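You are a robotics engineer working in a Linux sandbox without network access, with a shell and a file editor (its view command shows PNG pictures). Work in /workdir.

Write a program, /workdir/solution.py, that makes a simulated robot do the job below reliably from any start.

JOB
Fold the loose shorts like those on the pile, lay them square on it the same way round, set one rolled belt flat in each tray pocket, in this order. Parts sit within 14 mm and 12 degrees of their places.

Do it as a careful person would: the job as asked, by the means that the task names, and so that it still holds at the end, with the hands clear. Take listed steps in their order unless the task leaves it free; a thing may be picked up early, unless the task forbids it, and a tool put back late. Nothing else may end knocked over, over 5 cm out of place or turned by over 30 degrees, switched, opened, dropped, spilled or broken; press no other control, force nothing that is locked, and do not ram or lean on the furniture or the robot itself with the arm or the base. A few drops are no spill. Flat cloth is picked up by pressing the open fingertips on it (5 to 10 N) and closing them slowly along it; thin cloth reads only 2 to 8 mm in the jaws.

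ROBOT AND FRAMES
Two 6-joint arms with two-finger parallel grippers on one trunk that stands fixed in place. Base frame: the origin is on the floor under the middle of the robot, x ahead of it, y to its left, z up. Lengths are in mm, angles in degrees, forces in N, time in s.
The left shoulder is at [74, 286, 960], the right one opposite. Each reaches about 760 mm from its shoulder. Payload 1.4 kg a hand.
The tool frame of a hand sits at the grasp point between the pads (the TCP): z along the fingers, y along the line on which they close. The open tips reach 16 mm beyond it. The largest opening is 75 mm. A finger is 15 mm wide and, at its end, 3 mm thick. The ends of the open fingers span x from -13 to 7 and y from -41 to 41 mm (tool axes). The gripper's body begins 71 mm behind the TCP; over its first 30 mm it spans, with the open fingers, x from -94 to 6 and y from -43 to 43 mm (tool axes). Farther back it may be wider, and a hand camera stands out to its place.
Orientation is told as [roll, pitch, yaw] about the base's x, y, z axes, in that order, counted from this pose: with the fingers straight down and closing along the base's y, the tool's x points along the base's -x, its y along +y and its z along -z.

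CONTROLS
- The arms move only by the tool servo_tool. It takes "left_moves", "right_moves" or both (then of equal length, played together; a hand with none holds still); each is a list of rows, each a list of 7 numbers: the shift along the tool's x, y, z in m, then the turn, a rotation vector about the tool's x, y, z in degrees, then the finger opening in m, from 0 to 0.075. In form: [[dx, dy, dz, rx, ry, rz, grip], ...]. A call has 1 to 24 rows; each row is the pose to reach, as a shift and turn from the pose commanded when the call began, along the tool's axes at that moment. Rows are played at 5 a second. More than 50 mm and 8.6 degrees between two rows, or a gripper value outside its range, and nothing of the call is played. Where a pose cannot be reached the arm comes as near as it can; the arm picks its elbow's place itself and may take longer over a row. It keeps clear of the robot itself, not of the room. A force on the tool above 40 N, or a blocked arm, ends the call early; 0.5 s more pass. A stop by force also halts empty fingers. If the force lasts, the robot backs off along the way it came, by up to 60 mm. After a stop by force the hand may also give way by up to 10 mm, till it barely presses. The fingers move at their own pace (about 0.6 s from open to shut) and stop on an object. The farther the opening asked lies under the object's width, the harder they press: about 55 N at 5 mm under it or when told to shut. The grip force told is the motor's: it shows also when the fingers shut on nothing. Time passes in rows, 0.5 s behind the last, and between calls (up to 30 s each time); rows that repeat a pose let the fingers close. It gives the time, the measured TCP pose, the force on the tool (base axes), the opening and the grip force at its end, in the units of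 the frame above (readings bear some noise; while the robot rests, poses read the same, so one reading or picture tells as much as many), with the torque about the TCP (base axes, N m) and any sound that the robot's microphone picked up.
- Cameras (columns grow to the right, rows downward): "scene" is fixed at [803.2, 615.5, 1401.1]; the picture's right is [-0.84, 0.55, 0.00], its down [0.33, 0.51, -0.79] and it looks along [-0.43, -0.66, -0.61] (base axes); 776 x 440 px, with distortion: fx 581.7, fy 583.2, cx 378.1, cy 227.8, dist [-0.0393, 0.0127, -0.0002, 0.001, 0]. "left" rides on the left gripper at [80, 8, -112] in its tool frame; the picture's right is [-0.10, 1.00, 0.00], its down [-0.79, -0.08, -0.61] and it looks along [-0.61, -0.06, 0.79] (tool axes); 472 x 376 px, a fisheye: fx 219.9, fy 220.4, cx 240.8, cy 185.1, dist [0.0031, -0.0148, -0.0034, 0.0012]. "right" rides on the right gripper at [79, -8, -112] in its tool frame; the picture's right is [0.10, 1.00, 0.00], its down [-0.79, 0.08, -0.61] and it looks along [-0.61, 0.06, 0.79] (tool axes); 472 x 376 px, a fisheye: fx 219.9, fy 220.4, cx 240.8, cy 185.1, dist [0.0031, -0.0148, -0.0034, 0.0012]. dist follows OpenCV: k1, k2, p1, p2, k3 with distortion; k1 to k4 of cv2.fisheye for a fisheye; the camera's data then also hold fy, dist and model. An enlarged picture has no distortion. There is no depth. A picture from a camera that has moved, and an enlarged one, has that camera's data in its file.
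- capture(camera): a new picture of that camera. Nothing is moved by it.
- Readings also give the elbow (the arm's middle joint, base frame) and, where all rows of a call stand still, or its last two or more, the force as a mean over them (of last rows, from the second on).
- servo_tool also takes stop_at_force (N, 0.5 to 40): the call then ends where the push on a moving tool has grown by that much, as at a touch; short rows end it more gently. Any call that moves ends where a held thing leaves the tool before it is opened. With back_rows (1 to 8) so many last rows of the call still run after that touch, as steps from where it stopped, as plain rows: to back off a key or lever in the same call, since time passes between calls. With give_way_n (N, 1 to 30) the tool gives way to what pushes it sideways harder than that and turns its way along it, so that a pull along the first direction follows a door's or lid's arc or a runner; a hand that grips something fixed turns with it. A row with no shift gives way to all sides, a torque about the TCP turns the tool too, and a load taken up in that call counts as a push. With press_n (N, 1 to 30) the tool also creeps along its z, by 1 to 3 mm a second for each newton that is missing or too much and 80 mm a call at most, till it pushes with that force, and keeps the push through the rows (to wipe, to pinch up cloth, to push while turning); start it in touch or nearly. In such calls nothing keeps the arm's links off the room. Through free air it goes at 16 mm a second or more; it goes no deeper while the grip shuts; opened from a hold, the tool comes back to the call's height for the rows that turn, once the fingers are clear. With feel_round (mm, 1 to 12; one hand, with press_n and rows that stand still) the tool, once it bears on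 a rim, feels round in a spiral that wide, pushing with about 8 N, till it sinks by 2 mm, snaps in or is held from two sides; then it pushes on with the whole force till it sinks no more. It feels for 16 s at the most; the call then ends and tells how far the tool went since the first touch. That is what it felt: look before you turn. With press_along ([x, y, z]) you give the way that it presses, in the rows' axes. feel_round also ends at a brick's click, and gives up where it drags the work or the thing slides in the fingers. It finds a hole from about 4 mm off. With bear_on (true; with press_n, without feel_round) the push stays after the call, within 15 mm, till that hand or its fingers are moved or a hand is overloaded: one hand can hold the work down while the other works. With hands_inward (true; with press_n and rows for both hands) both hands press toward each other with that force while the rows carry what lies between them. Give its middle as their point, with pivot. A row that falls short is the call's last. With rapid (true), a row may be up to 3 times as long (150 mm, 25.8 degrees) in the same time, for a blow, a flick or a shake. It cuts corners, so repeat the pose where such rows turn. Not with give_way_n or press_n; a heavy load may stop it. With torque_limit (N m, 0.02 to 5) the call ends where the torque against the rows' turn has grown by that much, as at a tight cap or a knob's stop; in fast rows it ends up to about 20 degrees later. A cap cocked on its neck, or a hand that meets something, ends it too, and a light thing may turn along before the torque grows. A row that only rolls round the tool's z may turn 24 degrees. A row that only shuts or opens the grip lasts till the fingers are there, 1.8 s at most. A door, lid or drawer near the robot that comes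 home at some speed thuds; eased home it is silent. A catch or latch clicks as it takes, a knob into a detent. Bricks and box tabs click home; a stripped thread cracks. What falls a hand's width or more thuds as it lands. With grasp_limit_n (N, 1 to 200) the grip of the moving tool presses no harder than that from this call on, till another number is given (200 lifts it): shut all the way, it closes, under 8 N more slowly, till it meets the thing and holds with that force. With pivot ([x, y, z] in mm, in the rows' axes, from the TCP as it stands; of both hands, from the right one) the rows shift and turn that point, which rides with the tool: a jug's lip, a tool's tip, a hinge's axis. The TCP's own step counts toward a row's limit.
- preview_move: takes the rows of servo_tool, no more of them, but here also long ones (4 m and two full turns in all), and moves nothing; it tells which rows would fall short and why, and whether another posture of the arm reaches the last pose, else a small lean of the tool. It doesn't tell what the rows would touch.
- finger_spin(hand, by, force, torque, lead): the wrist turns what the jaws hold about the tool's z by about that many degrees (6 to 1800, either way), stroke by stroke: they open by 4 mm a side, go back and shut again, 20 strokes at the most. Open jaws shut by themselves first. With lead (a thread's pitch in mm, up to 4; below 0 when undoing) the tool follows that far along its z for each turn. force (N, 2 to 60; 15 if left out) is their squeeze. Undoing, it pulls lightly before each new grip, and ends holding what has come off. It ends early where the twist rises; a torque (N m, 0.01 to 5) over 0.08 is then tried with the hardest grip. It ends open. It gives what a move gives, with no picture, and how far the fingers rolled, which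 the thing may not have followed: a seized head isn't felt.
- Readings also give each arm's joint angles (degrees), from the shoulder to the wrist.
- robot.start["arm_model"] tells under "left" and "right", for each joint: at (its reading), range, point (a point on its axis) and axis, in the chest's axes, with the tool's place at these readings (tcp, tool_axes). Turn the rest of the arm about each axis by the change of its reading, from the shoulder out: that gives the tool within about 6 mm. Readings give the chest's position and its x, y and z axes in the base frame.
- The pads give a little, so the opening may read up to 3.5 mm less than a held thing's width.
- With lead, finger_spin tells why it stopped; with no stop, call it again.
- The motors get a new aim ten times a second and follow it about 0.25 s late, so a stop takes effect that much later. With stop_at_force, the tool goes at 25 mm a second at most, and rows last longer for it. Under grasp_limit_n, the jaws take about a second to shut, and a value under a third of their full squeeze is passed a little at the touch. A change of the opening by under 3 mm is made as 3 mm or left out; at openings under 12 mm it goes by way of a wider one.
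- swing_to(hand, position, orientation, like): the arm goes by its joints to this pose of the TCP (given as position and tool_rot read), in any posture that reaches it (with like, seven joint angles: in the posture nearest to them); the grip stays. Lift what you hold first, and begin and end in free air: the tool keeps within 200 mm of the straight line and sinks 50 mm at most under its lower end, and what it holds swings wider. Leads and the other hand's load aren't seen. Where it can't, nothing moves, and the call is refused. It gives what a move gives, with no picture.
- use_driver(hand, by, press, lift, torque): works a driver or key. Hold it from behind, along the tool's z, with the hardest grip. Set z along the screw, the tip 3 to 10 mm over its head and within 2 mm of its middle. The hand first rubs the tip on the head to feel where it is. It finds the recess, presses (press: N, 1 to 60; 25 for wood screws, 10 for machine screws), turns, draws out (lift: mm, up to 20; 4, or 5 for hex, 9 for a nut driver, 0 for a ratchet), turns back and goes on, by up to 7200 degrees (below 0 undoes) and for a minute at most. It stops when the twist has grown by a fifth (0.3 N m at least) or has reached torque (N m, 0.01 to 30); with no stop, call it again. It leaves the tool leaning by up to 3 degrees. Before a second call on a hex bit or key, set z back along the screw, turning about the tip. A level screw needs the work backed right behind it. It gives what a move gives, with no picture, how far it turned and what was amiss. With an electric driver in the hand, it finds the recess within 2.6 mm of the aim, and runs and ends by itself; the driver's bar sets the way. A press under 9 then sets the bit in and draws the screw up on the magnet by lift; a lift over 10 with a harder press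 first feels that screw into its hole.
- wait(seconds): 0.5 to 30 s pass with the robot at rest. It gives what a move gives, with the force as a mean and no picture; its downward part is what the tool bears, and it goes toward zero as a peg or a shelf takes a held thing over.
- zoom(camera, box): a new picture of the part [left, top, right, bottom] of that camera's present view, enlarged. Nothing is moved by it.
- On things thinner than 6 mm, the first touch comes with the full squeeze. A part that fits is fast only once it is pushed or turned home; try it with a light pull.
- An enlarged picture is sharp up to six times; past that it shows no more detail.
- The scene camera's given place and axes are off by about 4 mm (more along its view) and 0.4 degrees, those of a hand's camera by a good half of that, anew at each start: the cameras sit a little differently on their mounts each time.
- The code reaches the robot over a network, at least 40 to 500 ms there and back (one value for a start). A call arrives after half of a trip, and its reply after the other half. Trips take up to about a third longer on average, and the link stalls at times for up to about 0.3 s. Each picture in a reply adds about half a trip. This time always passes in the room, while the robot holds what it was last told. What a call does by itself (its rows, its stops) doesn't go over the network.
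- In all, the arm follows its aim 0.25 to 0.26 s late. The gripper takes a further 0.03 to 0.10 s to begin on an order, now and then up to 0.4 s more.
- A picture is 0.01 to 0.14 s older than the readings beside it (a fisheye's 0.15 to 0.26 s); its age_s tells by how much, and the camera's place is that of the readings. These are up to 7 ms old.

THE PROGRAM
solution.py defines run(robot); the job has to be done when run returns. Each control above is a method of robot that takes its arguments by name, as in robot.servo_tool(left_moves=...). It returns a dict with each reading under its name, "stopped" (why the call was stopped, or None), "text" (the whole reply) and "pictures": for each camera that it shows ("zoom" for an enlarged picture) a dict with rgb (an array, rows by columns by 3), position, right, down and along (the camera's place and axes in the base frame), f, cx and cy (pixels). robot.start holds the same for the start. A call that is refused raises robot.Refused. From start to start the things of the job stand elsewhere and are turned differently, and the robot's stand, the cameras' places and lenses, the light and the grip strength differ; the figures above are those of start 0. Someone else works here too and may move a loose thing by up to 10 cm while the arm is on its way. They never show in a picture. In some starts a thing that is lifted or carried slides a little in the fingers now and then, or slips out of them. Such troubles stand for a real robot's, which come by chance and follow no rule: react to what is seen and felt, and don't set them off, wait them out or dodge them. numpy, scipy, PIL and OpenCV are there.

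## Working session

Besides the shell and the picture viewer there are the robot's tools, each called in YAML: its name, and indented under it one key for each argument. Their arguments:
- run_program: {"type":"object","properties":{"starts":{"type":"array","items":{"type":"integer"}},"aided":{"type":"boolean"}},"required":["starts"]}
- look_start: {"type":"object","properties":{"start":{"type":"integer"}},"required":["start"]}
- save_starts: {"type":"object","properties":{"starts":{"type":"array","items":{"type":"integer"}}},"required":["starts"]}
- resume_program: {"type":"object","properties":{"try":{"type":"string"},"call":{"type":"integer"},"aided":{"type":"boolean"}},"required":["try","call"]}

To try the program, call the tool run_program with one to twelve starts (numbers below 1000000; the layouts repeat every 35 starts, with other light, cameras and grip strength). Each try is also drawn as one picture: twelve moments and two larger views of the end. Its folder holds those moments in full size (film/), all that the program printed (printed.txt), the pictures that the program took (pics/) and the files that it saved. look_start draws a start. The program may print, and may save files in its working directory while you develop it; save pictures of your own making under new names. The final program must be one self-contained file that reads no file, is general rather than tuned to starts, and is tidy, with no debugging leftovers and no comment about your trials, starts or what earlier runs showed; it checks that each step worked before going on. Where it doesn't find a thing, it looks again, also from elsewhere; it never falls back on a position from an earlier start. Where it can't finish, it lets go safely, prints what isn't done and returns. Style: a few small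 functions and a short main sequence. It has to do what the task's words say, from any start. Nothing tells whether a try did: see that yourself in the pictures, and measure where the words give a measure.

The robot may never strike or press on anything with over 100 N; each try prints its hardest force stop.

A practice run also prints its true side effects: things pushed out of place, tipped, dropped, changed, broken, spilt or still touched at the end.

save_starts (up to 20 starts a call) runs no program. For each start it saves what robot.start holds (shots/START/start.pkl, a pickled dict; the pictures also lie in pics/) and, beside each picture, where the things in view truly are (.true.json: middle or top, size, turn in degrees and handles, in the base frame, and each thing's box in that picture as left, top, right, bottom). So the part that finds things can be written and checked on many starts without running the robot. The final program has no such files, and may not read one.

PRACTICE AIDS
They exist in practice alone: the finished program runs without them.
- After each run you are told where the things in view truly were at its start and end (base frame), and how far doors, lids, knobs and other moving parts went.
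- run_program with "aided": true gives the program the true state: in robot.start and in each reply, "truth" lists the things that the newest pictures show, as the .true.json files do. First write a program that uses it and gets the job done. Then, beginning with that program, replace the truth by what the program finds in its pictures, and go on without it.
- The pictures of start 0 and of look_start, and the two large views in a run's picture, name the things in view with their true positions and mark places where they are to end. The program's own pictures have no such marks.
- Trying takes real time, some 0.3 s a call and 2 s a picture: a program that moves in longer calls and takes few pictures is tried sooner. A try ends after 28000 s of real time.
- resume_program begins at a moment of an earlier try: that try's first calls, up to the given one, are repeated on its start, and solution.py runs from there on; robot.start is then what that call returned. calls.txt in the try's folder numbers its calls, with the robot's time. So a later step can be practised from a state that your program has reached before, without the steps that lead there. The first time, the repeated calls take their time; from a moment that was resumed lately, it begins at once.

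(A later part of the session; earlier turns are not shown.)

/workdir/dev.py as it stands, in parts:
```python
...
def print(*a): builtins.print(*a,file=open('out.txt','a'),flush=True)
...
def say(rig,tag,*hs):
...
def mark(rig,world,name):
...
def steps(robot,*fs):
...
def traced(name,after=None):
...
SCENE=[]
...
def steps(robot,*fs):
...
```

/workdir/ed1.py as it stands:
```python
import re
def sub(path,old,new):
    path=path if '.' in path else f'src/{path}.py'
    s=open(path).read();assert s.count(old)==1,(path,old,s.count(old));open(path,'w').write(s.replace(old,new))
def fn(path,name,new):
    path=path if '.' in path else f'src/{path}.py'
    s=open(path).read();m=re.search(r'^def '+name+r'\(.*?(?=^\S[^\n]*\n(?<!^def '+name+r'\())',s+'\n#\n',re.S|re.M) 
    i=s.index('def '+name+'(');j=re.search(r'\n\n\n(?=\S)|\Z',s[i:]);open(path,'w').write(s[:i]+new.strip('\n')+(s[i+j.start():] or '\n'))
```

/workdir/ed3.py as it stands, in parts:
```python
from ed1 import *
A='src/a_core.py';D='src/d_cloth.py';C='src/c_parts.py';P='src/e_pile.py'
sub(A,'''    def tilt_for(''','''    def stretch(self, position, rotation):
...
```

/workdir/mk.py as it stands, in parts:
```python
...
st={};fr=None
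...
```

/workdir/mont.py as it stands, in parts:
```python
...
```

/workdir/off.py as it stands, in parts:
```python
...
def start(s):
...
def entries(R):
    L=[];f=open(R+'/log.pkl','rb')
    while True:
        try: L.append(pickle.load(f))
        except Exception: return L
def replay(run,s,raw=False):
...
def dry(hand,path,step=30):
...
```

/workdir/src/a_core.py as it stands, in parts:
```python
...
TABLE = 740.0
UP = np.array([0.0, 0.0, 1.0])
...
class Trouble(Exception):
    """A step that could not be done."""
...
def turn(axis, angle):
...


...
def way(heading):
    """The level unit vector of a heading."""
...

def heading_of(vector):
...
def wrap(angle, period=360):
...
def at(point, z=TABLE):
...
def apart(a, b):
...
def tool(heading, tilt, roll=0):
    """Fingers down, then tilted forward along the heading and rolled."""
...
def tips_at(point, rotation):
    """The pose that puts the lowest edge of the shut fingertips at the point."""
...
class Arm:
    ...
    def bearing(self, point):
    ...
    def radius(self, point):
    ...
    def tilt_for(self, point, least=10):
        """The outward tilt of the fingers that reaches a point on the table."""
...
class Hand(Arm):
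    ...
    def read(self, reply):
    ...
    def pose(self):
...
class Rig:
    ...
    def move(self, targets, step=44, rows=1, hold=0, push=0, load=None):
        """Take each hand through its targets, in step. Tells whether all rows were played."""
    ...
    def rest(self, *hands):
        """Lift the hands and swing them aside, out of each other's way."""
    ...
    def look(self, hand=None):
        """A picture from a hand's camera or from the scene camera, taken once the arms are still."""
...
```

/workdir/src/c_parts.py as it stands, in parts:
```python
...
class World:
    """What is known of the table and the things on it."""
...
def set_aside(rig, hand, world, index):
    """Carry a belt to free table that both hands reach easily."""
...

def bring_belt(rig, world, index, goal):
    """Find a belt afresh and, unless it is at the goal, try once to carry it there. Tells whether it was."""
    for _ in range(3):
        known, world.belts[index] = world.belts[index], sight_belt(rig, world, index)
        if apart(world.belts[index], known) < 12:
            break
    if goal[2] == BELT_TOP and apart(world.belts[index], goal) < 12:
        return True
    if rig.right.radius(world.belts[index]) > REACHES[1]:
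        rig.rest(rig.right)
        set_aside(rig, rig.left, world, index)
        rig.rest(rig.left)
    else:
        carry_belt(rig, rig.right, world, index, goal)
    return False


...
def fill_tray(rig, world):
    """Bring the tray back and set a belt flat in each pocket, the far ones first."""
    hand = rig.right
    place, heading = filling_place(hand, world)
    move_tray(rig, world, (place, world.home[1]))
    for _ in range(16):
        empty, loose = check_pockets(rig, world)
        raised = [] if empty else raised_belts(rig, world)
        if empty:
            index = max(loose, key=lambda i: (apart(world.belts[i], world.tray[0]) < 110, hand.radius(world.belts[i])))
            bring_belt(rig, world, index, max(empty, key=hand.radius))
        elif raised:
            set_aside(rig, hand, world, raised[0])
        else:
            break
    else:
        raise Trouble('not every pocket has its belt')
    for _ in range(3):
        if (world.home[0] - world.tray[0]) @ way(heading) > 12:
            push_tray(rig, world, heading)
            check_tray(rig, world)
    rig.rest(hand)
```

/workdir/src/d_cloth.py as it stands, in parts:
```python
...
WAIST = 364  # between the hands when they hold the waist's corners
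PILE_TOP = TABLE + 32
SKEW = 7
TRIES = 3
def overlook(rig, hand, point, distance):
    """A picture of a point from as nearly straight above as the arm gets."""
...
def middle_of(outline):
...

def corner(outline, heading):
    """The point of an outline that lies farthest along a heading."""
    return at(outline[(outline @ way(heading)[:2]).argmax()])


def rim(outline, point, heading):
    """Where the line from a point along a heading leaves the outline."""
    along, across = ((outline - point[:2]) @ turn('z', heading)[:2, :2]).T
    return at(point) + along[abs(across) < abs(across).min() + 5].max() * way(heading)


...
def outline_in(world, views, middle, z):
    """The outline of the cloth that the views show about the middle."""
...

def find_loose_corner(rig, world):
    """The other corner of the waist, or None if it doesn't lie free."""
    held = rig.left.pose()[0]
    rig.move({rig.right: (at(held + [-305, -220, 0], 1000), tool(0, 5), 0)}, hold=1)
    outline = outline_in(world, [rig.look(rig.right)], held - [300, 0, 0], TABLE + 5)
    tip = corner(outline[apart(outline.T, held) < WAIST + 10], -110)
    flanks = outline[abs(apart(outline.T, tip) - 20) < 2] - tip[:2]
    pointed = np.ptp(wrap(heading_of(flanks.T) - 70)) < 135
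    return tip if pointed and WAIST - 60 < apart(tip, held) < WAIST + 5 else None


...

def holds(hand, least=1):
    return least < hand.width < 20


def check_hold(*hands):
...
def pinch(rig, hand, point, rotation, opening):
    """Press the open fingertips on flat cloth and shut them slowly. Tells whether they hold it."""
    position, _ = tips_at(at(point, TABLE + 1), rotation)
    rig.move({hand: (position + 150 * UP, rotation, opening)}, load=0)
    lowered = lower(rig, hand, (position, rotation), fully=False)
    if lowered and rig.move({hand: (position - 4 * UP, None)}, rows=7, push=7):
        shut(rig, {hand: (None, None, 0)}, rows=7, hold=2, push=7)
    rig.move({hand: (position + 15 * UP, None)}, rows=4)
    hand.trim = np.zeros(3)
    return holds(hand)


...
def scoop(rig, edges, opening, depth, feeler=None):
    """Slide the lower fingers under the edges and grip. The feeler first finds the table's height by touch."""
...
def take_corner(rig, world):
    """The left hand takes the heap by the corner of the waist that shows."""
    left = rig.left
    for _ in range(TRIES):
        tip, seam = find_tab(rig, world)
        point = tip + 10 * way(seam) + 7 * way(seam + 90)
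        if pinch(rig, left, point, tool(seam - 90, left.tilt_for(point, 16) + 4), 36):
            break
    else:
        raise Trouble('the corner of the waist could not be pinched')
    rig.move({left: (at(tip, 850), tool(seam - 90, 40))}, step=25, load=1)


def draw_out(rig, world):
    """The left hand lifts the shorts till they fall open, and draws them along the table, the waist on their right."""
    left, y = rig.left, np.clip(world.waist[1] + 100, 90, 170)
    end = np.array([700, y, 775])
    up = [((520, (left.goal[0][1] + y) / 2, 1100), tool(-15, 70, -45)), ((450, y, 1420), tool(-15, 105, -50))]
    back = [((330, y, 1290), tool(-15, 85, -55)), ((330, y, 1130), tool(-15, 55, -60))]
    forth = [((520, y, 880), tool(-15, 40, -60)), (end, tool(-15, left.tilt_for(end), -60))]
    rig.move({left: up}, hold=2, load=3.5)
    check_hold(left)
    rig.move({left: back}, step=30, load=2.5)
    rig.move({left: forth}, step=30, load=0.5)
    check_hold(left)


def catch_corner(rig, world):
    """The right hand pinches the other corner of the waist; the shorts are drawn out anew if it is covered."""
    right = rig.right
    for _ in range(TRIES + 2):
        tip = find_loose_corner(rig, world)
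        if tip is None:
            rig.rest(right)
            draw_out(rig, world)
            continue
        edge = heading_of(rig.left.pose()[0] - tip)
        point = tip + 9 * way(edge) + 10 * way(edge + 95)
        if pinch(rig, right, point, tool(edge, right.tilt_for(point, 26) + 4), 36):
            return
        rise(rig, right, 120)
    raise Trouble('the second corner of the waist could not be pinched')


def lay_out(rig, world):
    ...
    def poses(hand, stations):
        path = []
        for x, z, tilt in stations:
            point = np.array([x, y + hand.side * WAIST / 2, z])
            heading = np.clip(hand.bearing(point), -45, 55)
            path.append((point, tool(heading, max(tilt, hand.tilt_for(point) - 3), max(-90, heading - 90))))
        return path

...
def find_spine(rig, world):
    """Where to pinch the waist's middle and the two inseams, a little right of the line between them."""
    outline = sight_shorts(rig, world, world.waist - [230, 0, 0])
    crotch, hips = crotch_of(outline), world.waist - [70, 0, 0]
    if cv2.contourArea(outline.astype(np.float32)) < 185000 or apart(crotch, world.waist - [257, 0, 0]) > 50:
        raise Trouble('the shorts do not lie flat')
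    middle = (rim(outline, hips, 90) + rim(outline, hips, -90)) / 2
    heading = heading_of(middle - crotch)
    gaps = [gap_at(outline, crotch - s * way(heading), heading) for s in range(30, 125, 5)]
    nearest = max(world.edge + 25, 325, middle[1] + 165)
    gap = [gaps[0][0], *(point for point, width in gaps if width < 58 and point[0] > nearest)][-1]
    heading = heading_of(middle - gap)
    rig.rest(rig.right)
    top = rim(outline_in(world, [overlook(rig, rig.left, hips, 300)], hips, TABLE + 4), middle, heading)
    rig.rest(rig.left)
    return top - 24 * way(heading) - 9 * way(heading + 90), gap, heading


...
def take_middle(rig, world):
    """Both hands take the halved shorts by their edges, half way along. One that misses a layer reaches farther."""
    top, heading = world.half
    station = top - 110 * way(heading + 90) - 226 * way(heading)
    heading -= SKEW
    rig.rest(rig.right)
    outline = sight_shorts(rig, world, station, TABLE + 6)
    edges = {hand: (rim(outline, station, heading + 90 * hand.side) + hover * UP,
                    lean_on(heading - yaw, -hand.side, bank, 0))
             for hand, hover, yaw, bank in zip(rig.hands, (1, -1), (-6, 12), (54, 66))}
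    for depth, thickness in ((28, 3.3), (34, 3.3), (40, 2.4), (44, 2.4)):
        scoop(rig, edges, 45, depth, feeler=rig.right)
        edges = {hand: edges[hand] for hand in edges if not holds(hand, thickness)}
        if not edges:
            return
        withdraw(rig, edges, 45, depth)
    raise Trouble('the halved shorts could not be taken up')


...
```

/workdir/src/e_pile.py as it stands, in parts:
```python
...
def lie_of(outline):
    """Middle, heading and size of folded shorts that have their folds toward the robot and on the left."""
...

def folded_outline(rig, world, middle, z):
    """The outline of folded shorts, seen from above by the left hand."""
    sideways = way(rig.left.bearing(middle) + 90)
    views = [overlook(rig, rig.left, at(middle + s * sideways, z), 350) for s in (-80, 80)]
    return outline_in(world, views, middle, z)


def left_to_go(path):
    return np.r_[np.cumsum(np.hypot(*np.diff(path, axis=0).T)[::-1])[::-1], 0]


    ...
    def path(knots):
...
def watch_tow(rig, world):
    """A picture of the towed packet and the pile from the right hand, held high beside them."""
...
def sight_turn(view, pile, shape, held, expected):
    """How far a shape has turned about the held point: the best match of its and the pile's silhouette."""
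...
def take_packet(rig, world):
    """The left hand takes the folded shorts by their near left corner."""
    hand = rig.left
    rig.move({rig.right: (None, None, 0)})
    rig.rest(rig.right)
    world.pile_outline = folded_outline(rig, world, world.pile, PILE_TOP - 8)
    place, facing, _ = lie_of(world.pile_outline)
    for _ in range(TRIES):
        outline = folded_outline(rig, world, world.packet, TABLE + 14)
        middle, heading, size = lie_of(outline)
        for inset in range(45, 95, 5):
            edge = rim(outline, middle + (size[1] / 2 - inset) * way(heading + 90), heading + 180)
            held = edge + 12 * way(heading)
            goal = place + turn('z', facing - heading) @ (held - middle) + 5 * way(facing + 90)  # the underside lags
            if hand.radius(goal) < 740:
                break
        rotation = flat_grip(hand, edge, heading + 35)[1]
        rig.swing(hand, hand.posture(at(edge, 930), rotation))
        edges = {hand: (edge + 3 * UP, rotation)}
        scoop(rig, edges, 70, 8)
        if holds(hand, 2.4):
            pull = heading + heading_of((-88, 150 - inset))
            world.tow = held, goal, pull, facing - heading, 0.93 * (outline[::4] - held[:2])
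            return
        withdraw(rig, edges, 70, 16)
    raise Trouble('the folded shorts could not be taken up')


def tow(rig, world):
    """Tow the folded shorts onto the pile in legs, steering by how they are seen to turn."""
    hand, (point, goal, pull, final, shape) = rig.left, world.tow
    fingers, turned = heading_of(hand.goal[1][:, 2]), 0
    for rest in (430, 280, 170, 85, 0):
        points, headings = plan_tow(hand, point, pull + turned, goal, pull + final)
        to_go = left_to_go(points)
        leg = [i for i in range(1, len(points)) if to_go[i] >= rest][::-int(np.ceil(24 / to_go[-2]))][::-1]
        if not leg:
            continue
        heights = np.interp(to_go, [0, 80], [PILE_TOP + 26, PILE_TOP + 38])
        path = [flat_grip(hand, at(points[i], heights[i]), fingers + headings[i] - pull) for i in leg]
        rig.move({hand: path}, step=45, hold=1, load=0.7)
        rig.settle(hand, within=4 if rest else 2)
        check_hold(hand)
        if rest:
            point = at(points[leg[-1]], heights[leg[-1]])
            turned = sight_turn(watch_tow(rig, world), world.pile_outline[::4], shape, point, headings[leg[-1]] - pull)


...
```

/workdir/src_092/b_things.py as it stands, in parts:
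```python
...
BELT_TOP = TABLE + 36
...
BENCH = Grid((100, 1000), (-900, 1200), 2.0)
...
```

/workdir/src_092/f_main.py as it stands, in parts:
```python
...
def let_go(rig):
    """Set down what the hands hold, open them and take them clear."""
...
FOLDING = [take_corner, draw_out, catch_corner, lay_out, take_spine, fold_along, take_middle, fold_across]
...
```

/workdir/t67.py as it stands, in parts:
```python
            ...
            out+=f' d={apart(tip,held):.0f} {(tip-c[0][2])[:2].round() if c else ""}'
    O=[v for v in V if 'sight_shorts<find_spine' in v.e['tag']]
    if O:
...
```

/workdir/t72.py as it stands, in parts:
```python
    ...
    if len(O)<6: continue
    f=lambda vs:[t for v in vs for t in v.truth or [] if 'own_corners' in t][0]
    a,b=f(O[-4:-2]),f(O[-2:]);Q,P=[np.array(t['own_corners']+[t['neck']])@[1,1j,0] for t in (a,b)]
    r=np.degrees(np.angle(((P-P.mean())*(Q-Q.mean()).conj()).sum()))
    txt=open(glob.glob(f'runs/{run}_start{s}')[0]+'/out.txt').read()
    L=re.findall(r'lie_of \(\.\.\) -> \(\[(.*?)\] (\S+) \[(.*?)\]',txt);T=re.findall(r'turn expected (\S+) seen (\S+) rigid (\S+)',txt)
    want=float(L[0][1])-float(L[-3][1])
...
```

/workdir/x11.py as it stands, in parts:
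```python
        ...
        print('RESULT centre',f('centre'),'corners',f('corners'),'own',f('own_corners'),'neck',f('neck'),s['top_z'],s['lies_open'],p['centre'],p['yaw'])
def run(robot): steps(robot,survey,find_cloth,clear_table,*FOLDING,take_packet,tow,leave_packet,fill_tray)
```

```bash
cd /workdir; cp -r src src_093; cat > _e.py <<'EOF'
from ed1 import *
sub('d_cloth','SKEW = 7','SKEW = 9')
sub('d_cloth','((28, 3.3), (34, 3.3), (40, 2.4), (44, 2.4))','((36, 3.3), (41, 3.3), (46, 2.4), (46, 2.4))')
sub('e_pile'," + 5 * way(facing + 90)  # the underside lags","")
sub('e_pile',"""            turned = sight_turn(watch_tow(rig, world), world.pile_outline[::4], shape, point, headings[leg[-1]] - pull)
""","""            view, expected = watch_tow(rig, world), headings[leg[-1]] - pull
            turned = sight_turn(view, world.pile_outline[::4], shape, point, expected) + 5  # the top leads the outline
""")
sub('c_parts',"""        if empty:
            index = max(loose, key=lambda i: (apart(world.belts[i], world.tray[0]) < 110, hand.radius(world.belts[i])))
            bring_belt(rig, world, index, max(empty, key=hand.radius))
        elif raised:
""","""        if empty:
            index = max(loose, key=lambda i: (over_tray(world, i), hand.radius(world.belts[i])))
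            bring_belt(rig, world, index, max(empty, key=hand.radius))
        elif raised:
""")
sub('c_parts','''def bring_belt(''','''def over_tray(world, index):
    return abs((world.belts[index] - world.tray[0]) @ turn('z', world.tray[1]))[:2].max() < 85


def bring_belt(''')
sub('c_parts','''        rig.rest(rig.left)
    else:
        carry_belt''','''        rig.rest(rig.left)
    elif goal[2] > BELT_TOP and over_tray(world, index):  # it leans on a wall, and comes flat only on the table
        set_aside(rig, rig.right, world, index)
    else:
        carry_belt''')
sub('d_cloth',"position, _ = tips_at(at(point, TABLE + 1), rotation)","position, _ = tips_at(point + UP, rotation)")
sub('d_cloth','''    rig.move({left: (at(tip, 850), tool(seam - 90, 40))}, step=25, load=1)
''','''    rig.move({left: (at(tip, 850), tool(seam - 90, 40))}, step=25, load=1)
    world.by_seam = False


def retake_corner(rig, world):
    """The left hand takes shorts that lie badly by a corner of the waist, its jaws along the side seam."""
    left = rig.left
    for _ in range(TRIES):
        point = find_waist_corner(rig, world)
        if pinch(rig, left, point, tool(left.bearing(point), left.tilt_for(point, 16) + 4), 36):
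            break
    else:
        raise Trouble('the corner of the waist could not be pinched')
    rig.move({left: (at(point - [30, 0, 0], 850), tool(left.bearing(point), 50))}, step=25, load=1)
    world.by_seam = True
''')
sub('d_cloth','''    end = np.array([700, y, 775])
    up = [((520, (left.goal[0][1] + y) / 2, 1100), tool(-15, 70, -45)), ((450, y, 1420), tool(-15, 105, -50))]
    back = [((330, y, 1290), tool(-15, 85, -55)), ((330, y, 1130), tool(-15, 55, -60))]
    forth = [((520, y, 880), tool(-15, 40, -60)), (end, tool(-15, left.tilt_for(end), -60))]
''','''    end, roll = np.array([700, y, 775]), 90 * world.by_seam - 60
    up = [((520, (left.goal[0][1] + y) / 2, 1100), tool(-15, 70, roll + 15)), ((450, y, 1420), tool(-15, 105, roll + 10))]
    back = [((330, y, 1290), tool(-15, 85, roll + 5)), ((330, y, 1130), tool(-15, 55, roll))]
    forth = [((520, y, 880), tool(-15, 40, roll)), (end, tool(-15, left.tilt_for(end), roll))]
''')
sub('d_cloth','''            path.append((point, tool(heading, max(tilt, hand.tilt_for(point) - 3), max(-90, heading - 90))))
''','''            roll = heading if world.by_seam and hand is rig.left else max(-90, heading - 90)
            path.append((point, tool(heading, max(tilt, hand.tilt_for(point) - 3), roll)))
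''')
EOF
python _e.py; rm _e.py; grep -n "pinch(rig" src/*.py
```

```text
src/d_cloth.py:141:def pinch(rig, hand, point, rotation, opening):
src/d_cloth.py:231:        if pinch(rig, left, point, tool(seam - 90, left.tilt_for(point, 16) + 4), 36):
src/d_cloth.py:244:        if pinch(rig, left, point, tool(left.bearing(point), left.tilt_for(point, 16) + 4), 36):
src/d_cloth.py:277:        if pinch(rig, right, point, tool(edge, right.tilt_for(point, 26) + 4), 36):
src/d_cloth.py:328:    pinch(rig, right, gap, rotation, 75)
src/d_cloth.py:331:        if pinch(rig, right, gap - 7 * way(heading + 90), rotation, 72) and right.width > 2.5:
src/d_cloth.py:336:    if not any(pinch(rig, left, top, reaching(left, top, heading), 65) for _ in range(TRIES)):
```

```bash
cd /workdir; cat > t73.py <<'EOF'
from off import *
import re,os
for R in sorted(glob.glob('runs/0[89]*_start*')):
    run,s=R.split('/')[1].split('_start');s=int(s)
    if int(run)<84 or not os.path.exists(R+'/log.pkl'): continue
    rig,V=replay(run,s);w=World();w.pile=at((500,2000));w.pile_area=np.zeros(BENCH.x.shape,bool)
    H=[v for v in V if v.e['tag']=='sight_shorts<take_middle'][:2];F=[v for v in V if v.e['tag']=='sight_shorts<find_spine'][:2]
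    T=[t for v in H for t in v.truth or [] if 'own_corners' in t];U=[t for v in F for t in v.truth or [] if 'own_corners' in t]
    if not T or not U: continue
    P=np.array(T[0]['own_corners'])@turn('z',18);Q=np.array(U[0]['own_corners'])
    if Q[0,1]<Q[1,1]: P=P[[1,0,3,2]];Q=Q[[1,0,3,2]]
    txt=open(R+'/out.txt').read();W=re.findall(r'45 (\d+)[^\n]*\n      w (\S+) (\S+)',txt);L=re.findall(r'lie_of \(\.\.\) -> \(\[(.*?)\] (\S+) \[(.*?)\]',txt)
    oF=outline_in(w,F,np.array(U[0]['centre']),744);oH=outline_in(w,H,np.array(T[0]['centre']),746)
    print(run,s,'recess hem %4.0f waist %4.0f'%(P[0,1]-P[1,1],P[3,1]-P[2,1]),'flatA %.0f'%(cv2.contourArea(oF.astype(np.float32))/1000),'hemw %.0f'%apart(Q[0],Q[1]),'halfA %.0f'%(cv2.contourArea(oH.astype(np.float32))/1000),' '.join('/'.join(x) for x in W),L[1][2] if len(L)>1 else '')
EOF
python t73.py
```

```text
085 0 recess hem   44 waist   -3 flatA 217 hemw 542 halfA 120 26/4.2/6.3 261.3 300.5
085 14 recess hem    8 waist   33 flatA 216 hemw 496 halfA 108 26/6.9/4.0 266. 278.
085 18 recess hem   28 waist   54 flatA 212 hemw 491 halfA 109 26/8.4/4.8 260.7 304. 
085 2 recess hem   21 waist   47 flatA 214 hemw 513 halfA 112 26/4.2/4.8 272. 294.
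085 5 recess hem   14 waist   15 flatA 218 hemw 551 halfA 116 26/4.2/2.6 298.  351.3
086 12 recess hem   20 waist   50 flatA 220 hemw 541 halfA 119 28/11.4/8.2 264.2 288.4
086 27 recess hem   35 waist   49 flatA 214 hemw 470 halfA 117 28/44.8/44.8 34/4.8/4.5 261.1 297.9
086 31 recess hem   34 waist   -1 flatA 220 hemw 566 halfA 119 28/4.8/4.1 273.6 298.1
086 40 recess hem  -24 waist   56 flatA 213 hemw 517 halfA 106 28/6.7/4.4 267.1 290. 
086 49 recess hem   11 waist   30 flatA 209 hemw 513 halfA 114 28/4.8/7.6 317.5 355.3
088 36 recess hem   -5 waist   25 flatA 210 hemw 526 halfA 114 28/4.0/4.0 34/4.1/3.1 40/3.8/4.1 40/4.1/4.1 
088 38 recess hem   20 waist   50 flatA 210 hemw 533 halfA 113 28/4.3/3.8 34/4.3/3.5 40/4.3/4.1 40/4.3/4.1 
088 56 recess hem    2 waist   49 flatA 216 hemw 533 halfA 112 28/3.7/4.2 34/7.0/4.4 40/6.8/4.4 253.4 271.2
088 69 recess hem  -10 waist   39 flatA 213 hemw 517 halfA 107 28/4.2/1.9 34/4.8/6.5 277.8 273.6
088 74 recess hem  -12 waist   46 flatA 214 hemw 501 halfA 110 28/3.7/3.6 275.6 293.9
092 109 recess hem   -1 waist   38 flatA 209 hemw 484 halfA 108 28/8.2/2.5 32/7.0/2.7 36/6.7/1.7 40/6.7/1.3 
092 43 recess hem   10 waist   39 flatA 218 hemw 540 halfA 108 28/3.8/5.7 269.2 287.3
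092 45 recess hem   24 waist   62 flatA 212 hemw 497 halfA 111 28/4.7/2.3 32/8.6/3.9 256.9 277.8
092 46 recess hem   20 waist   15 flatA 219 hemw 548 halfA 118 28/4.3/3.5 257.8 298.8
092 50 recess hem   20 waist   42 flatA 208 hemw 482 halfA 114 28/2.7/3.4 292.3 301.7
093 144 recess hem  -13 waist   23 flatA 195 hemw 476 halfA 108 28/5.5/4.4 281.2 288.5
093 51 recess hem   18 waist   60 flatA 212 hemw 497 halfA 111 28/2.2/4.8 34/4.3/4.8 274.1 287.2
093 52 recess hem   13 waist   57 flatA 209 hemw 519 halfA 109 28/2.5/4.1 34/4.0/4.1 271.1 297.2
093 54 recess hem   18 waist   44 flatA 202 hemw 456 halfA 109 28/3.6/4.5 259.  292.4
093 55 recess hem   23 waist   56 flatA 219 hemw 562 halfA 111 28/9.0/8.3 314.3 337.4
093 57 recess hem   18 waist   64 flatA 210 hemw 476 halfA 111 28/4.8/8.1 257.1 289.6
093 58 recess hem   13 waist  -17 flatA 218 hemw 548 halfA 114 28/6.6/4.2 250.9 290.1
093 59 recess hem   29 waist   48 flatA 207 hemw 506 halfA 109 28/4.5/6.3 275.  299.8
093 60 recess hem   80 waist   -8 flatA 215 hemw 539 halfA 106 28/3.9/4.9 303.7 309.1
093 61 recess hem  -17 waist   43 flatA 209 hemw 507 halfA 107 28/7.4/4.9 277.4 274.1
093 63 recess hem   26 waist   58 flatA 213 hemw 510 halfA 112 28/4.2/4.2 273.9 290.5
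093 77 recess hem    9 waist   55 flatA 220 hemw 542 halfA 111 28/3.8/4.6 269.6 286.3
```

```bash
cd /workdir; cat > _e.py <<'EOF'
from ed1 import *
sub('d_cloth',"position, _ = tips_at(point + UP, rotation)","position, _ = tips_at(at(point, TABLE + 1), rotation)")
sub('d_cloth','    world.by_seam = False\n','    world.ridge = 0\n')
fn('d_cloth','retake_corner','''
def retake_corner(rig, world):
    """The left hand takes badly spread or folded shorts by a corner of the waist: the left one, if both show."""
    left = rig.left
    for _ in range(TRIES):
        outline = outline_below(rig, world, world.waist + [-170, 60, 0], TABLE + 5)
        far = corner(outline, -15)
        tip = other_corner(outline, far, 1) if area_of(outline) > 90000 else None
        if tip is None:
            point, heading, world.ridge = inside_of(outline, far), left.bearing(far), 55
        else:
            point, heading, world.ridge = inside_of(outline, tip), heading_of(far - tip) + 72, 108
        if pinch(rig, left, point, tool(heading, left.tilt_for(point, 16) + 4), 36):
            rig.move({left: (at(point, 850), tool(heading, left.tilt_for(point, 40)))}, step=25, load=1)
            return
    raise Trouble('the corner of the waist could not be pinched')
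''')
fn('d_cloth','draw_out','''
def draw_out(rig, world):
    """The left hand lifts the shorts till they fall open, and draws them along the table."""
    left, y, roll = rig.left, np.clip(world.waist[1] + 100, 90, 170), world.ridge - 60

    def poses(stations):
        return {left: [(place, tool(-15, tilt, roll + more)) for place, tilt, more in stations]}

    end = np.array([700, y, 775])
    rig.move(poses([((520, (left.goal[0][1] + y) / 2, 1100), 70, 15), ((450, y, 1420), 105, 10)]), hold=2, load=3.5)
    check_hold(left)
    rig.move(poses([((330, y, 1290), 85, 5), ((330, y, 1130), 55, 0)]), step=30, load=2.5)
    rig.move(poses([((520, y, 880), 40, 0), (end, left.tilt_for(end), 0)]), step=30, load=0.5)
    check_hold(left)
''')
sub('d_cloth',"            roll = heading if world.by_seam and hand is rig.left else max(-90, heading - 90)\n","            roll = max(-90, heading - 90 + world.ridge * (hand is rig.left))\n")
sub('d_cloth','for _ in range(TRIES + 2):','for _ in range(TRIES):')
sub('d_cloth','''def corner(outline, heading):''','''def area_of(outline):
    return cv2.contourArea(outline.astype(np.float32))


def corner(outline, heading):''')
sub('d_cloth',"if cv2.contourArea(outline.astype(np.float32)) < 185000","if area_of(outline) < 185000")
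sub('d_cloth','''def rim(outline''','''def other_corner(outline, tip, side):
    """The corner that lies a waist's width from the tip, on the left (side 1) or right of the cloth; or None."""
    before, after = (np.roll(outline, steps, axis=0) - outline for steps in (10, -10))
    angles = (heading_of(after.T) - heading_of(before.T)) % 360
    turns = wrap(heading_of((outline - tip[:2]).T) - heading_of(middle_of(outline) - tip))
    angles[(abs(apart(outline.T, tip) - WAIST + 15) > 45) | (side * turns > 0)] = 180
    return at(outline[angles.argmin()]) if angles.min() < 135 else None


def inside_of(outline, tip):
    """The point on the cloth just inside a corner."""
    flanks = outline[abs(apart(outline.T, tip) - 25) < 2]
    return tip + 13 * way(heading_of(flanks.mean(0) - tip[:2]))


def rim(outline''')
sub('d_cloth','''def find_loose_corner(''','''def outline_below(rig, world, middle, z):
    """The outline of the cloth about the middle, seen from above by the left hand."""
    sideways = way(rig.left.bearing(middle) + 90)
    views = [overlook(rig, rig.left, at(middle + s * sideways, z), 350) for s in (-80, 80)]
    return outline_in(world, views, middle, z)


def find_loose_corner(''')
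s=open('src/e_pile.py').read();i=s.index('def folded_outline');j=s.index('def left_to_go');open('src/e_pile.py','w').write((s[:i]+s[j:]).replace('folded_outline','outline_below'))
sub('d_cloth','''def holds(hand, least=1):
    return least < hand.width < 20
''','''def holds(hand, least=1, most=20):
    return least < hand.width < most
''')
sub('d_cloth','''    for depth, thickness in ((36, 3.3), (41, 3.3), (46, 2.4), (46, 2.4)):
        scoop(rig, edges, 45, depth, feeler=rig.right)
        edges = {hand: edges[hand] for hand in edges if not holds(hand, thickness)}
''','''    for depth, least, most in ((36, 3.3, 7), (41, 3.3, 7), (46, 2.4, 20), (46, 2.4, 20)):
        scoop(rig, edges, 45, depth, feeler=rig.right)
        limits = {rig.left: (least,), rig.right: (least, most)}  # an open edge that reads thick is only bunched up
        edges = {hand: edges[hand] for hand in edges if not holds(hand, *limits[hand])}
''')
EOF
python _e.py; rm _e.py; sed -i 's/folded_outline/outline_below/g' x11.py
cat > t74.py <<'EOF'
from ov import *
import os
for R in sorted(glob.glob('runs/0[89]*_start*')):
    run,s=R.split('/')[1].split('_start');s=int(s)
    if int(run)<84 or not os.path.exists(R+'/log.pkl'): continue
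    rig,V=replay(run,s);w=World();w.pile=at((500,2000));w.pile_area=np.zeros(BENCH.x.shape,bool);out=''
    for v in V:
        if 'find_loose' in v.e['tag']:
            held=v.e['pose']['left'][0];o=outline_in(w,[v],held-[300,0,0],TABLE+5);tip=corner(o[np.linalg.norm(o-held[:2],axis=1)<374],-110)
            t2=other_corner(o,at(held),-1)
            out+=f' d={apart(tip,held):.0f} A={area_of(o)/1000:.0f} {None if t2 is None else (t2-tip)[:2]}'
    F=[v for v in V if v.e['tag']=='sight_shorts<find_spine'][:2];U=[t for v in F for t in v.truth or [] if 'own_corners' in t]
    if U:
        o=outline_in(w,F,np.array(U[0]['centre']),745);far=corner(o,-15);t=other_corner(o,far,1);Q=np.array(U[0]['own_corners'])[2:];Q=Q[Q[:,1].argsort()]
        out+=f' | flat far {(far-Q[0])[:2].round()} other {None if t is None else (t-Q[1])[:2].round()}'
    if out: print(run,s,out)
EOF
cat off.py; python t74.py
```

```text
# offline helpers
import glob,pickle,json,sys,numpy as np,cv2
from mont import mont
np.set_printoptions(precision=2,suppress=True,linewidth=200)
exec(''.join(open(f).read()+'\n\n' for f in sorted(glob.glob('/workdir/src/[a-y]_*.py'))))
class Fake:
    class Refused(Exception): pass
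    def __init__(s,start): s.start=start
def start(s):
    d=pickle.load(open(f'/workdir/shots/{s}/start.pkl','rb'));rig=Rig(Fake(d));V={}
    for h in (rig.left,rig.right,None):
        n=h.name if h else 'scene';V[n]=View(rig,h,d['pictures'][n]);rig.wood[n]=V[n].wood_colour()
    return rig,V
def entries(R):
    L=[];f=open(R+'/log.pkl','rb')
    while True:
        try: L.append(pickle.load(f))
        except Exception: return L
def replay(run,s,raw=False):
    R=glob.glob(f'/workdir/runs/{run}*_start{s}')[0];L=entries(R)
    d=pickle.load(open(f'/workdir/shots/{s%35}/start.pkl','rb'));rig=Rig(Fake(d));V=[]
    try:
        st=pickle.loads(pickle.load(open(R+'/states.pkl','rb'))[0][2])
        for h,dd in zip(rig.hands,st['hands']): h.__dict__.update(dd)
    except Exception as e: print(e)
    for e in L:
        h={'left':rig.left,'right':rig.right,'scene':None}[e['cam']];e['pic']['rgb']=cv2.imdecode(e['pic']['rgb'],1)
        if not raw: rig.left.errors,rig.right.errors,rig.mounts,_=e['cal']
        rig.wood=e['cal'][3]
        if h: h.q,h.width=e['q'],e['opening']
        v=View(rig,h,e['pic']);v.truth=e['truth'];v.e=e;V.append(v)
    return rig,V
def truths(V,name): return np.array(list({tuple(t['centre']) for v in V for t in v.truth or [] if t['name']==name}))
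def dry(hand,path,step=30):
    "worst shortfall, worst joint step and postures along a path of poses"
    pts=[(np.array(p,float),r,0,0) for p,r in path];q=hand.posture(*pts[0][:2]);worst=jump=0;qs=[q.astype(int).tolist()]
    for a,b in zip(pts,pts[1:]):
        n=int(np.ceil(max(1,np.linalg.norm(b[0]-a[0])/step,np.linalg.norm(twist(a[1].T@b[1]))/7.8)))
        for i in range(n):
            p,r,*_=between(a,b,(i+1)/n);q2=hand.solve(p,r,q);P=hand.forward(q2)[0]
            worst=max(worst,np.linalg.norm(P[:3,3]-p)+np.linalg.norm(twist(r@P[:3,:3].T)));jump=max(jump,abs(q2-q).max());q=q2
        qs.append(q.astype(int).tolist())
    return int(worst),int(jump),qs
085 0  d=352 A=78 None | flat far [-1. -3.] other None
085 14  d=349 A=77 [-22.  82.] | flat far [ 4. -3.] other None
085 18  d=346 A=76 [-30.  78.] | flat far [-4.  8.] other None
085 2  d=342 A=79 [-38.  84.] | flat far [-1. 11.] other None
085 4  d=350 A=72 [-32.  90.] | flat far [-2. -5.] other None
085 5  d=349 A=84 [-38.  78.] | flat far [-6. -1.] other None
086 12  d=355 A=80 [-46. 122.] | flat far [-6. -2.] other None
086 27  d=347 A=80 [-28.  72.] | flat far [-3.  0.] other None
086 31  d=354 A=76 [-16.  72.] | flat far [6. 3.] other None
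086 39  d=351 A=56 [-8. 48.] d=350 A=58 [-10.  48.] | flat far [-4. 14.] other None
086 40  d=354 A=86 [-46.  98.] | flat far [ 5. -8.] other None
086 49  d=340 A=67 [-8. 40.] | flat far [ 6. -6.] other None
088 36  d=350 A=81 [-28.  68.] | flat far [ 1. -2.] other None
088 38  d=345 A=76 [-38.  76.] | flat far [-8. 13.] other None
088 41  d=335 A=73 [-10.  28.] | flat far [ 156. -224.] other None
088 56  d=357 A=83 [-58. 124.] | flat far [ 1. -2.] other None
088 69  d=321 A=75 [-42.  58.] | flat far [-6.  6.] other None
088 74  d=353 A=69 None | flat far [-2.  7.] other None
092 109  d=356 A=66 None | flat far [-1.  3.] other None
092 42  d=310 A=72 None | flat far [ 74. -74.] other None
092 43  d=348 A=81 [-36.  78.] | flat far [-3. -1.] other None
092 45  d=349 A=85 [-38.  82.] | flat far [ 0. -6.] other None
092 46  d=350 A=83 [-50. 100.] | flat far [-6. -5.] other None
092 50  d=337 A=80 None | flat far [ 8. -1.] other None
093 144  d=339 A=83 [-52.  86.] | flat far [ 9. -4.] other None
093 51  d=342 A=83 None | flat far [-7.  5.] other None
093 52  d=337 A=75 [-20.  42.] | flat far [ 4. -4.] other None
093 54  d=341 A=72 [-14.  30.] | flat far [-13.   6.] other None
093 55  d=356 A=75 [-24.  74.] | flat far [-7.  1.] other None
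093 57  d=345 A=79 [-32.  74.] | flat far [-3.  2.] other None
093 58  d=337 A=81 [-20.  68.] | flat far [-4.  1.] other None
093 59  d=334 A=74 [-22.  50.] | flat far [-13.   7.] other None
093 60  d=344 A=88 [-32.  86.] | flat far [-1.  6.] other None
093 61  d=326 A=78 [-18.  46.] | flat far [1. 2.] other None
093 63  d=343 A=85 [-12.  54.] | flat far [-1.  6.] other None
093 77  d=350 A=87 [-46. 100.] | flat far [ 8. -7.] other None
```

```bash
cd /workdir; cat > _e.py <<'EOF'
from ed1 import *
sub('d_cloth',"for steps in (10, -10))","for steps in (-10, 10))")
sub('d_cloth',"if area_of(outline) > 90000 else None","if np.ptp(outline[:, 0]) > 380 else None")
sub('d_cloth','''def area_of(outline):
    return cv2.contourArea(outline.astype(np.float32))


''','')
sub('d_cloth',"if area_of(outline) < 185000","if cv2.contourArea(outline.astype(np.float32)) < 185000")
EOF
python _e.py; rm _e.py; sed -i 's/A={area_of(o)\/1000:.0f}/L={np.ptp(o[:,0]):.0f}/' t74.py; python t74.py
```

```text
085 0  d=352 L=492 [0. 0.] | flat far [-1. -3.] other [-6. 11.]
085 14  d=349 L=490 [-2.  2.] | flat far [ 4. -3.] other [-9. 11.]
085 18  d=346 L=482 [0. 0.] | flat far [-4.  8.] other [-14.  10.]
085 2  d=342 L=496 [0. 0.] | flat far [-1. 11.] other [-6. 14.]
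085 4  d=350 L=444 [-52.  88.] | flat far [-2. -5.] other [-16.  13.]
085 5  d=349 L=504 [0. 0.] | flat far [-6. -1.] other [-1. 13.]
086 12  d=355 L=492 [0. 0.] | flat far [-6. -2.] other [-6. 15.]
086 27  d=347 L=486 [0. 0.] | flat far [-3.  0.] other [-9.  5.]
086 31  d=354 L=494 [-2.  2.] | flat far [6. 3.] other [-10.   9.]
086 39  d=351 L=438 [0. 0.] d=350 L=446 [0. 0.] | flat far [-4. 14.] other [-10.  14.]
086 40  d=354 L=496 [0. 0.] | flat far [ 5. -8.] other [-11.   9.]
086 49  d=340 L=492 [0. 0.] | flat far [ 6. -6.] other [-10.  12.]
088 36  d=350 L=488 [0. 0.] | flat far [ 1. -2.] other [-7. 16.]
088 38  d=345 L=496 [0. 0.] | flat far [-8. 13.] other [-12.  10.]
088 41  d=335 L=498 [-4.  2.] | flat far [ 156. -224.] other None
088 56  d=357 L=486 [0. 0.] | flat far [ 1. -2.] other [-13.  15.]
088 69  d=321 L=498 [0. 0.] | flat far [-6.  6.] other [-7. 15.]
088 74  d=353 L=438 [0. 0.] | flat far [-2.  7.] other [-11.  11.]
092 109  d=356 L=434 [-4.  2.] | flat far [-1.  3.] other [-12.  11.]
092 42  d=310 L=490 None | flat far [ 74. -74.] other [  28. -110.]
092 43  d=348 L=486 [0. 0.] | flat far [-3. -1.] other [-14.  10.]
092 45  d=349 L=488 [0. 0.] | flat far [ 0. -6.] other [-11.  13.]
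092 46  d=350 L=494 [0. 0.] | flat far [-6. -5.] other [-7. 10.]
092 50  d=337 L=506 [0. 0.] | flat far [ 8. -1.] other [-6. 11.]
093 144  d=339 L=528 [0. 0.] | flat far [ 9. -4.] other [-6. 19.]
093 51  d=342 L=532 [0. 0.] | flat far [-7.  5.] other [-6.  9.]
093 52  d=337 L=514 [0. 0.] | flat far [ 4. -4.] other [-7. 11.]
093 54  d=341 L=510 [-4.  2.] | flat far [-13.   6.] other [-15.   8.]
093 55  d=356 L=502 [0. 0.] | flat far [-7.  1.] other [-16.   6.]
093 57  d=345 L=522 [-4.  2.] | flat far [-3.  2.] other [-5. 11.]
093 58  d=337 L=484 [-4.  2.] | flat far [-4.  1.] other [-17.   7.]
093 59  d=334 L=518 [-4.  2.] | flat far [-13.   7.] other [-15.   1.]
093 60  d=344 L=508 [0. 0.] | flat far [-1.  6.] other [-5. 11.]
093 61  d=326 L=532 [-4.  2.] | flat far [1. 2.] other [-7.  8.]
093 63  d=343 L=532 [-36.  48.] | flat far [-1.  6.] other [-4. 10.]
093 77  d=350 L=526 [0. 0.] | flat far [ 8. -7.] other [-9. 11.]
```

```bash
cd /workdir; cat > _e.py <<'EOF'
from ed1 import *
fn('d_cloth','other_corner','''
def other_corner(outline, tip, side):
    """The corner that lies a waist's width from the tip, outermost on the left (side 1) or right; or None."""
    before, after = (np.roll(outline, steps, axis=0) - outline for steps in (-10, 10))
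    angles = (heading_of(after.T) - heading_of(before.T)) % 360
    outward = -side * wrap(heading_of((outline - tip[:2]).T) - heading_of(middle_of(outline) - tip))
    likely = (angles < 135) & (outward > 0) & (abs(apart(outline.T, tip) - WAIST + 15) < 45)
    return at(outline[likely][(angles - 5 * outward)[likely].argmin()]) if likely.any() else None
''')
fn('d_cloth','find_loose_corner','''
def find_loose_corner(rig, world):
    """The other corner of the waist, or None if it doesn't lie free on the right."""
    held = rig.left.pose()[0]
    rig.move({rig.right: (at(held + [-305, -220, 0], 1000), tool(0, 5), 0)}, hold=1)
    return other_corner(outline_in(world, [rig.look(rig.right)], held - [300, 0, 0], TABLE + 5), held, -1)
''')
EOF
python _e.py; rm _e.py; python t74.py | awk '{print $1,$2,$5,$6}' | tr '\n' ';'
cat > x15.py <<'EOF'
exec(open('x11.src').read()) if 0 else None
EOF
python - <<'EOF'
s=open('/workdir/x11.py').read()
s=s[:s.index('def run(robot)')]
s+='''
traced('other_corner');traced('inside_of')
def size_check(rig,world):
    o=outline_below(rig,world,world.packet,TABLE+14);lie_of(o)
def rounds(rig,world):
    kind=int(SCENE[0]['position'][0]*10)%4
    n=[4,6,8,8][kind];print('KIND',kind,FOLDING[n-1].__name__)
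    for f in FOLDING[:n]: mark(rig,world,f.__name__);f(rig,world)
    if n==8: size_check(rig,world)
    for k in range(4):
        try:
            let_go(rig)
            for f in [retake_corner]+FOLDING[1:]:
                mark(rig,world,f.__name__);f(rig,world)
                if f in (retake_corner,draw_out): say(rig,'   ',rig.left);rig.look()
            return
        except Trouble as e: print('TROUBLE',e)
    raise Trouble('no recovery')
def run(robot): steps(robot,survey,find_cloth,clear_table,rounds,take_packet,tow,leave_packet,fill_tray)
'''
open('/workdir/x15.py','w').write(s)
EOF
python - <<'EOF'
from off import *
rig,V=start(0);L=rig.left
for ridge,p,h in ((108,(690,200),-18),(108,(700,380),-18),(108,(390,250),47),(55,(720,20),None),(55,(640,50),None)):
    p=at(p);h=L.bearing(p) if h is None else h;roll=ridge-60;y=120
    path=[tips_at(p,tool(h,L.tilt_for(p,16)+4)),(at(p,850),tool(h,L.tilt_for(p,40)))]+[(pl,tool(-15,t,roll+m)) for pl,t,m in [((520,(p[1]+y)/2,1100),70,15),((450,y,1420),105,10),((330,y,1290),85,5),((330,y,1130),55,0),((520,y,880),40,0),((700,y,775),L.tilt_for(at((700,y))),0)]]
    a=dry(L,path);print(ridge,p,a[:2],[q[5] for q in a[2]])
    for wy in (0,200):
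        far=690+.075*wy;P=[path[-1]]
        for x,z,tilt in [(430, 1000, 45), (300, 1225, 62), (215, 1215, 60),(215, 1180, 57), (far - 260, 990, 35), (far - 30, 790, 35), (far, 762, 35)]:
            pt=np.array([x,wy+182,z]);hd=np.clip(L.bearing(pt),-45,55);P.append((pt,tool(hd,max(tilt,L.tilt_for(pt)-3),max(-90,hd-90+ridge))))
        print('    lay',wy,dry(L,P)[:2])
EOF
```

```text
085 0 [0. 0.];085 14 [-2. 2.];085 18 [0. 0.];085 2 [0. 0.];085 4 [0. 0.];085 5 [0. 0.];086 12 [0. 0.];086 27 [0. 0.];086 31 [0. 0.];086 39 [0. 0.];086 40 [0. 0.];086 49 [0. 0.];088 36 [0. 0.];088 38 [0. 0.];088 41 [-4. 2.];088 56 [0. 0.];088 69 [0. 0.];088 74 [0. 0.];092 109 [-4. 2.];092 42 None |;092 43 [0. 0.];092 45 [0. 0.];092 46 [0. 0.];092 50 [0. 0.];093 144 [0. 0.];093 51 [0. 0.];093 52 [0. 0.];093 54 [-4. 2.];093 55 [0. 0.];093 57 [-4. 2.];093 58 [-4. 2.];093 59 [-4. 2.];093 60 [0. 0.];093 61 [-4. 2.];093 63 [0. 0.];093 77 [0. 0.];108 [690. 200. 740.] (0, 18) [-7, -7, -59, -64, -48, -25, -38, -45]
    lay 0 (0, 13)
    lay 200 (0, 13)
108 [700. 380. 740.] (1, 18) [-21, -21, -65, -64, -48, -25, -38, -45]
    lay 0 (0, 13)
    lay 200 (0, 13)
108 [390. 250. 740.] (0, 13) [57, 61, -61, -64, -48, -25, -38, -45]
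    lay 0 (0, 13)
    lay 200 (0, 13)
55 [720.  20. 740.] (1, 16) [0, 0, -4, -9, 3, 21, 10, 5]
    lay 0 (0, 16)
    lay 200 (0, 16)
55 [640.  50. 740.] (0, 15) [0, 0, -4, -9, 3, 21, 10, 5]
    lay 0 (0, 16)
    lay 200 (0, 16)
```

```bash
cd /workdir; ./mk.py x15.py; python -c "import ast;ast.parse(open('solution.py').read())"
```

```text
(no output)
```

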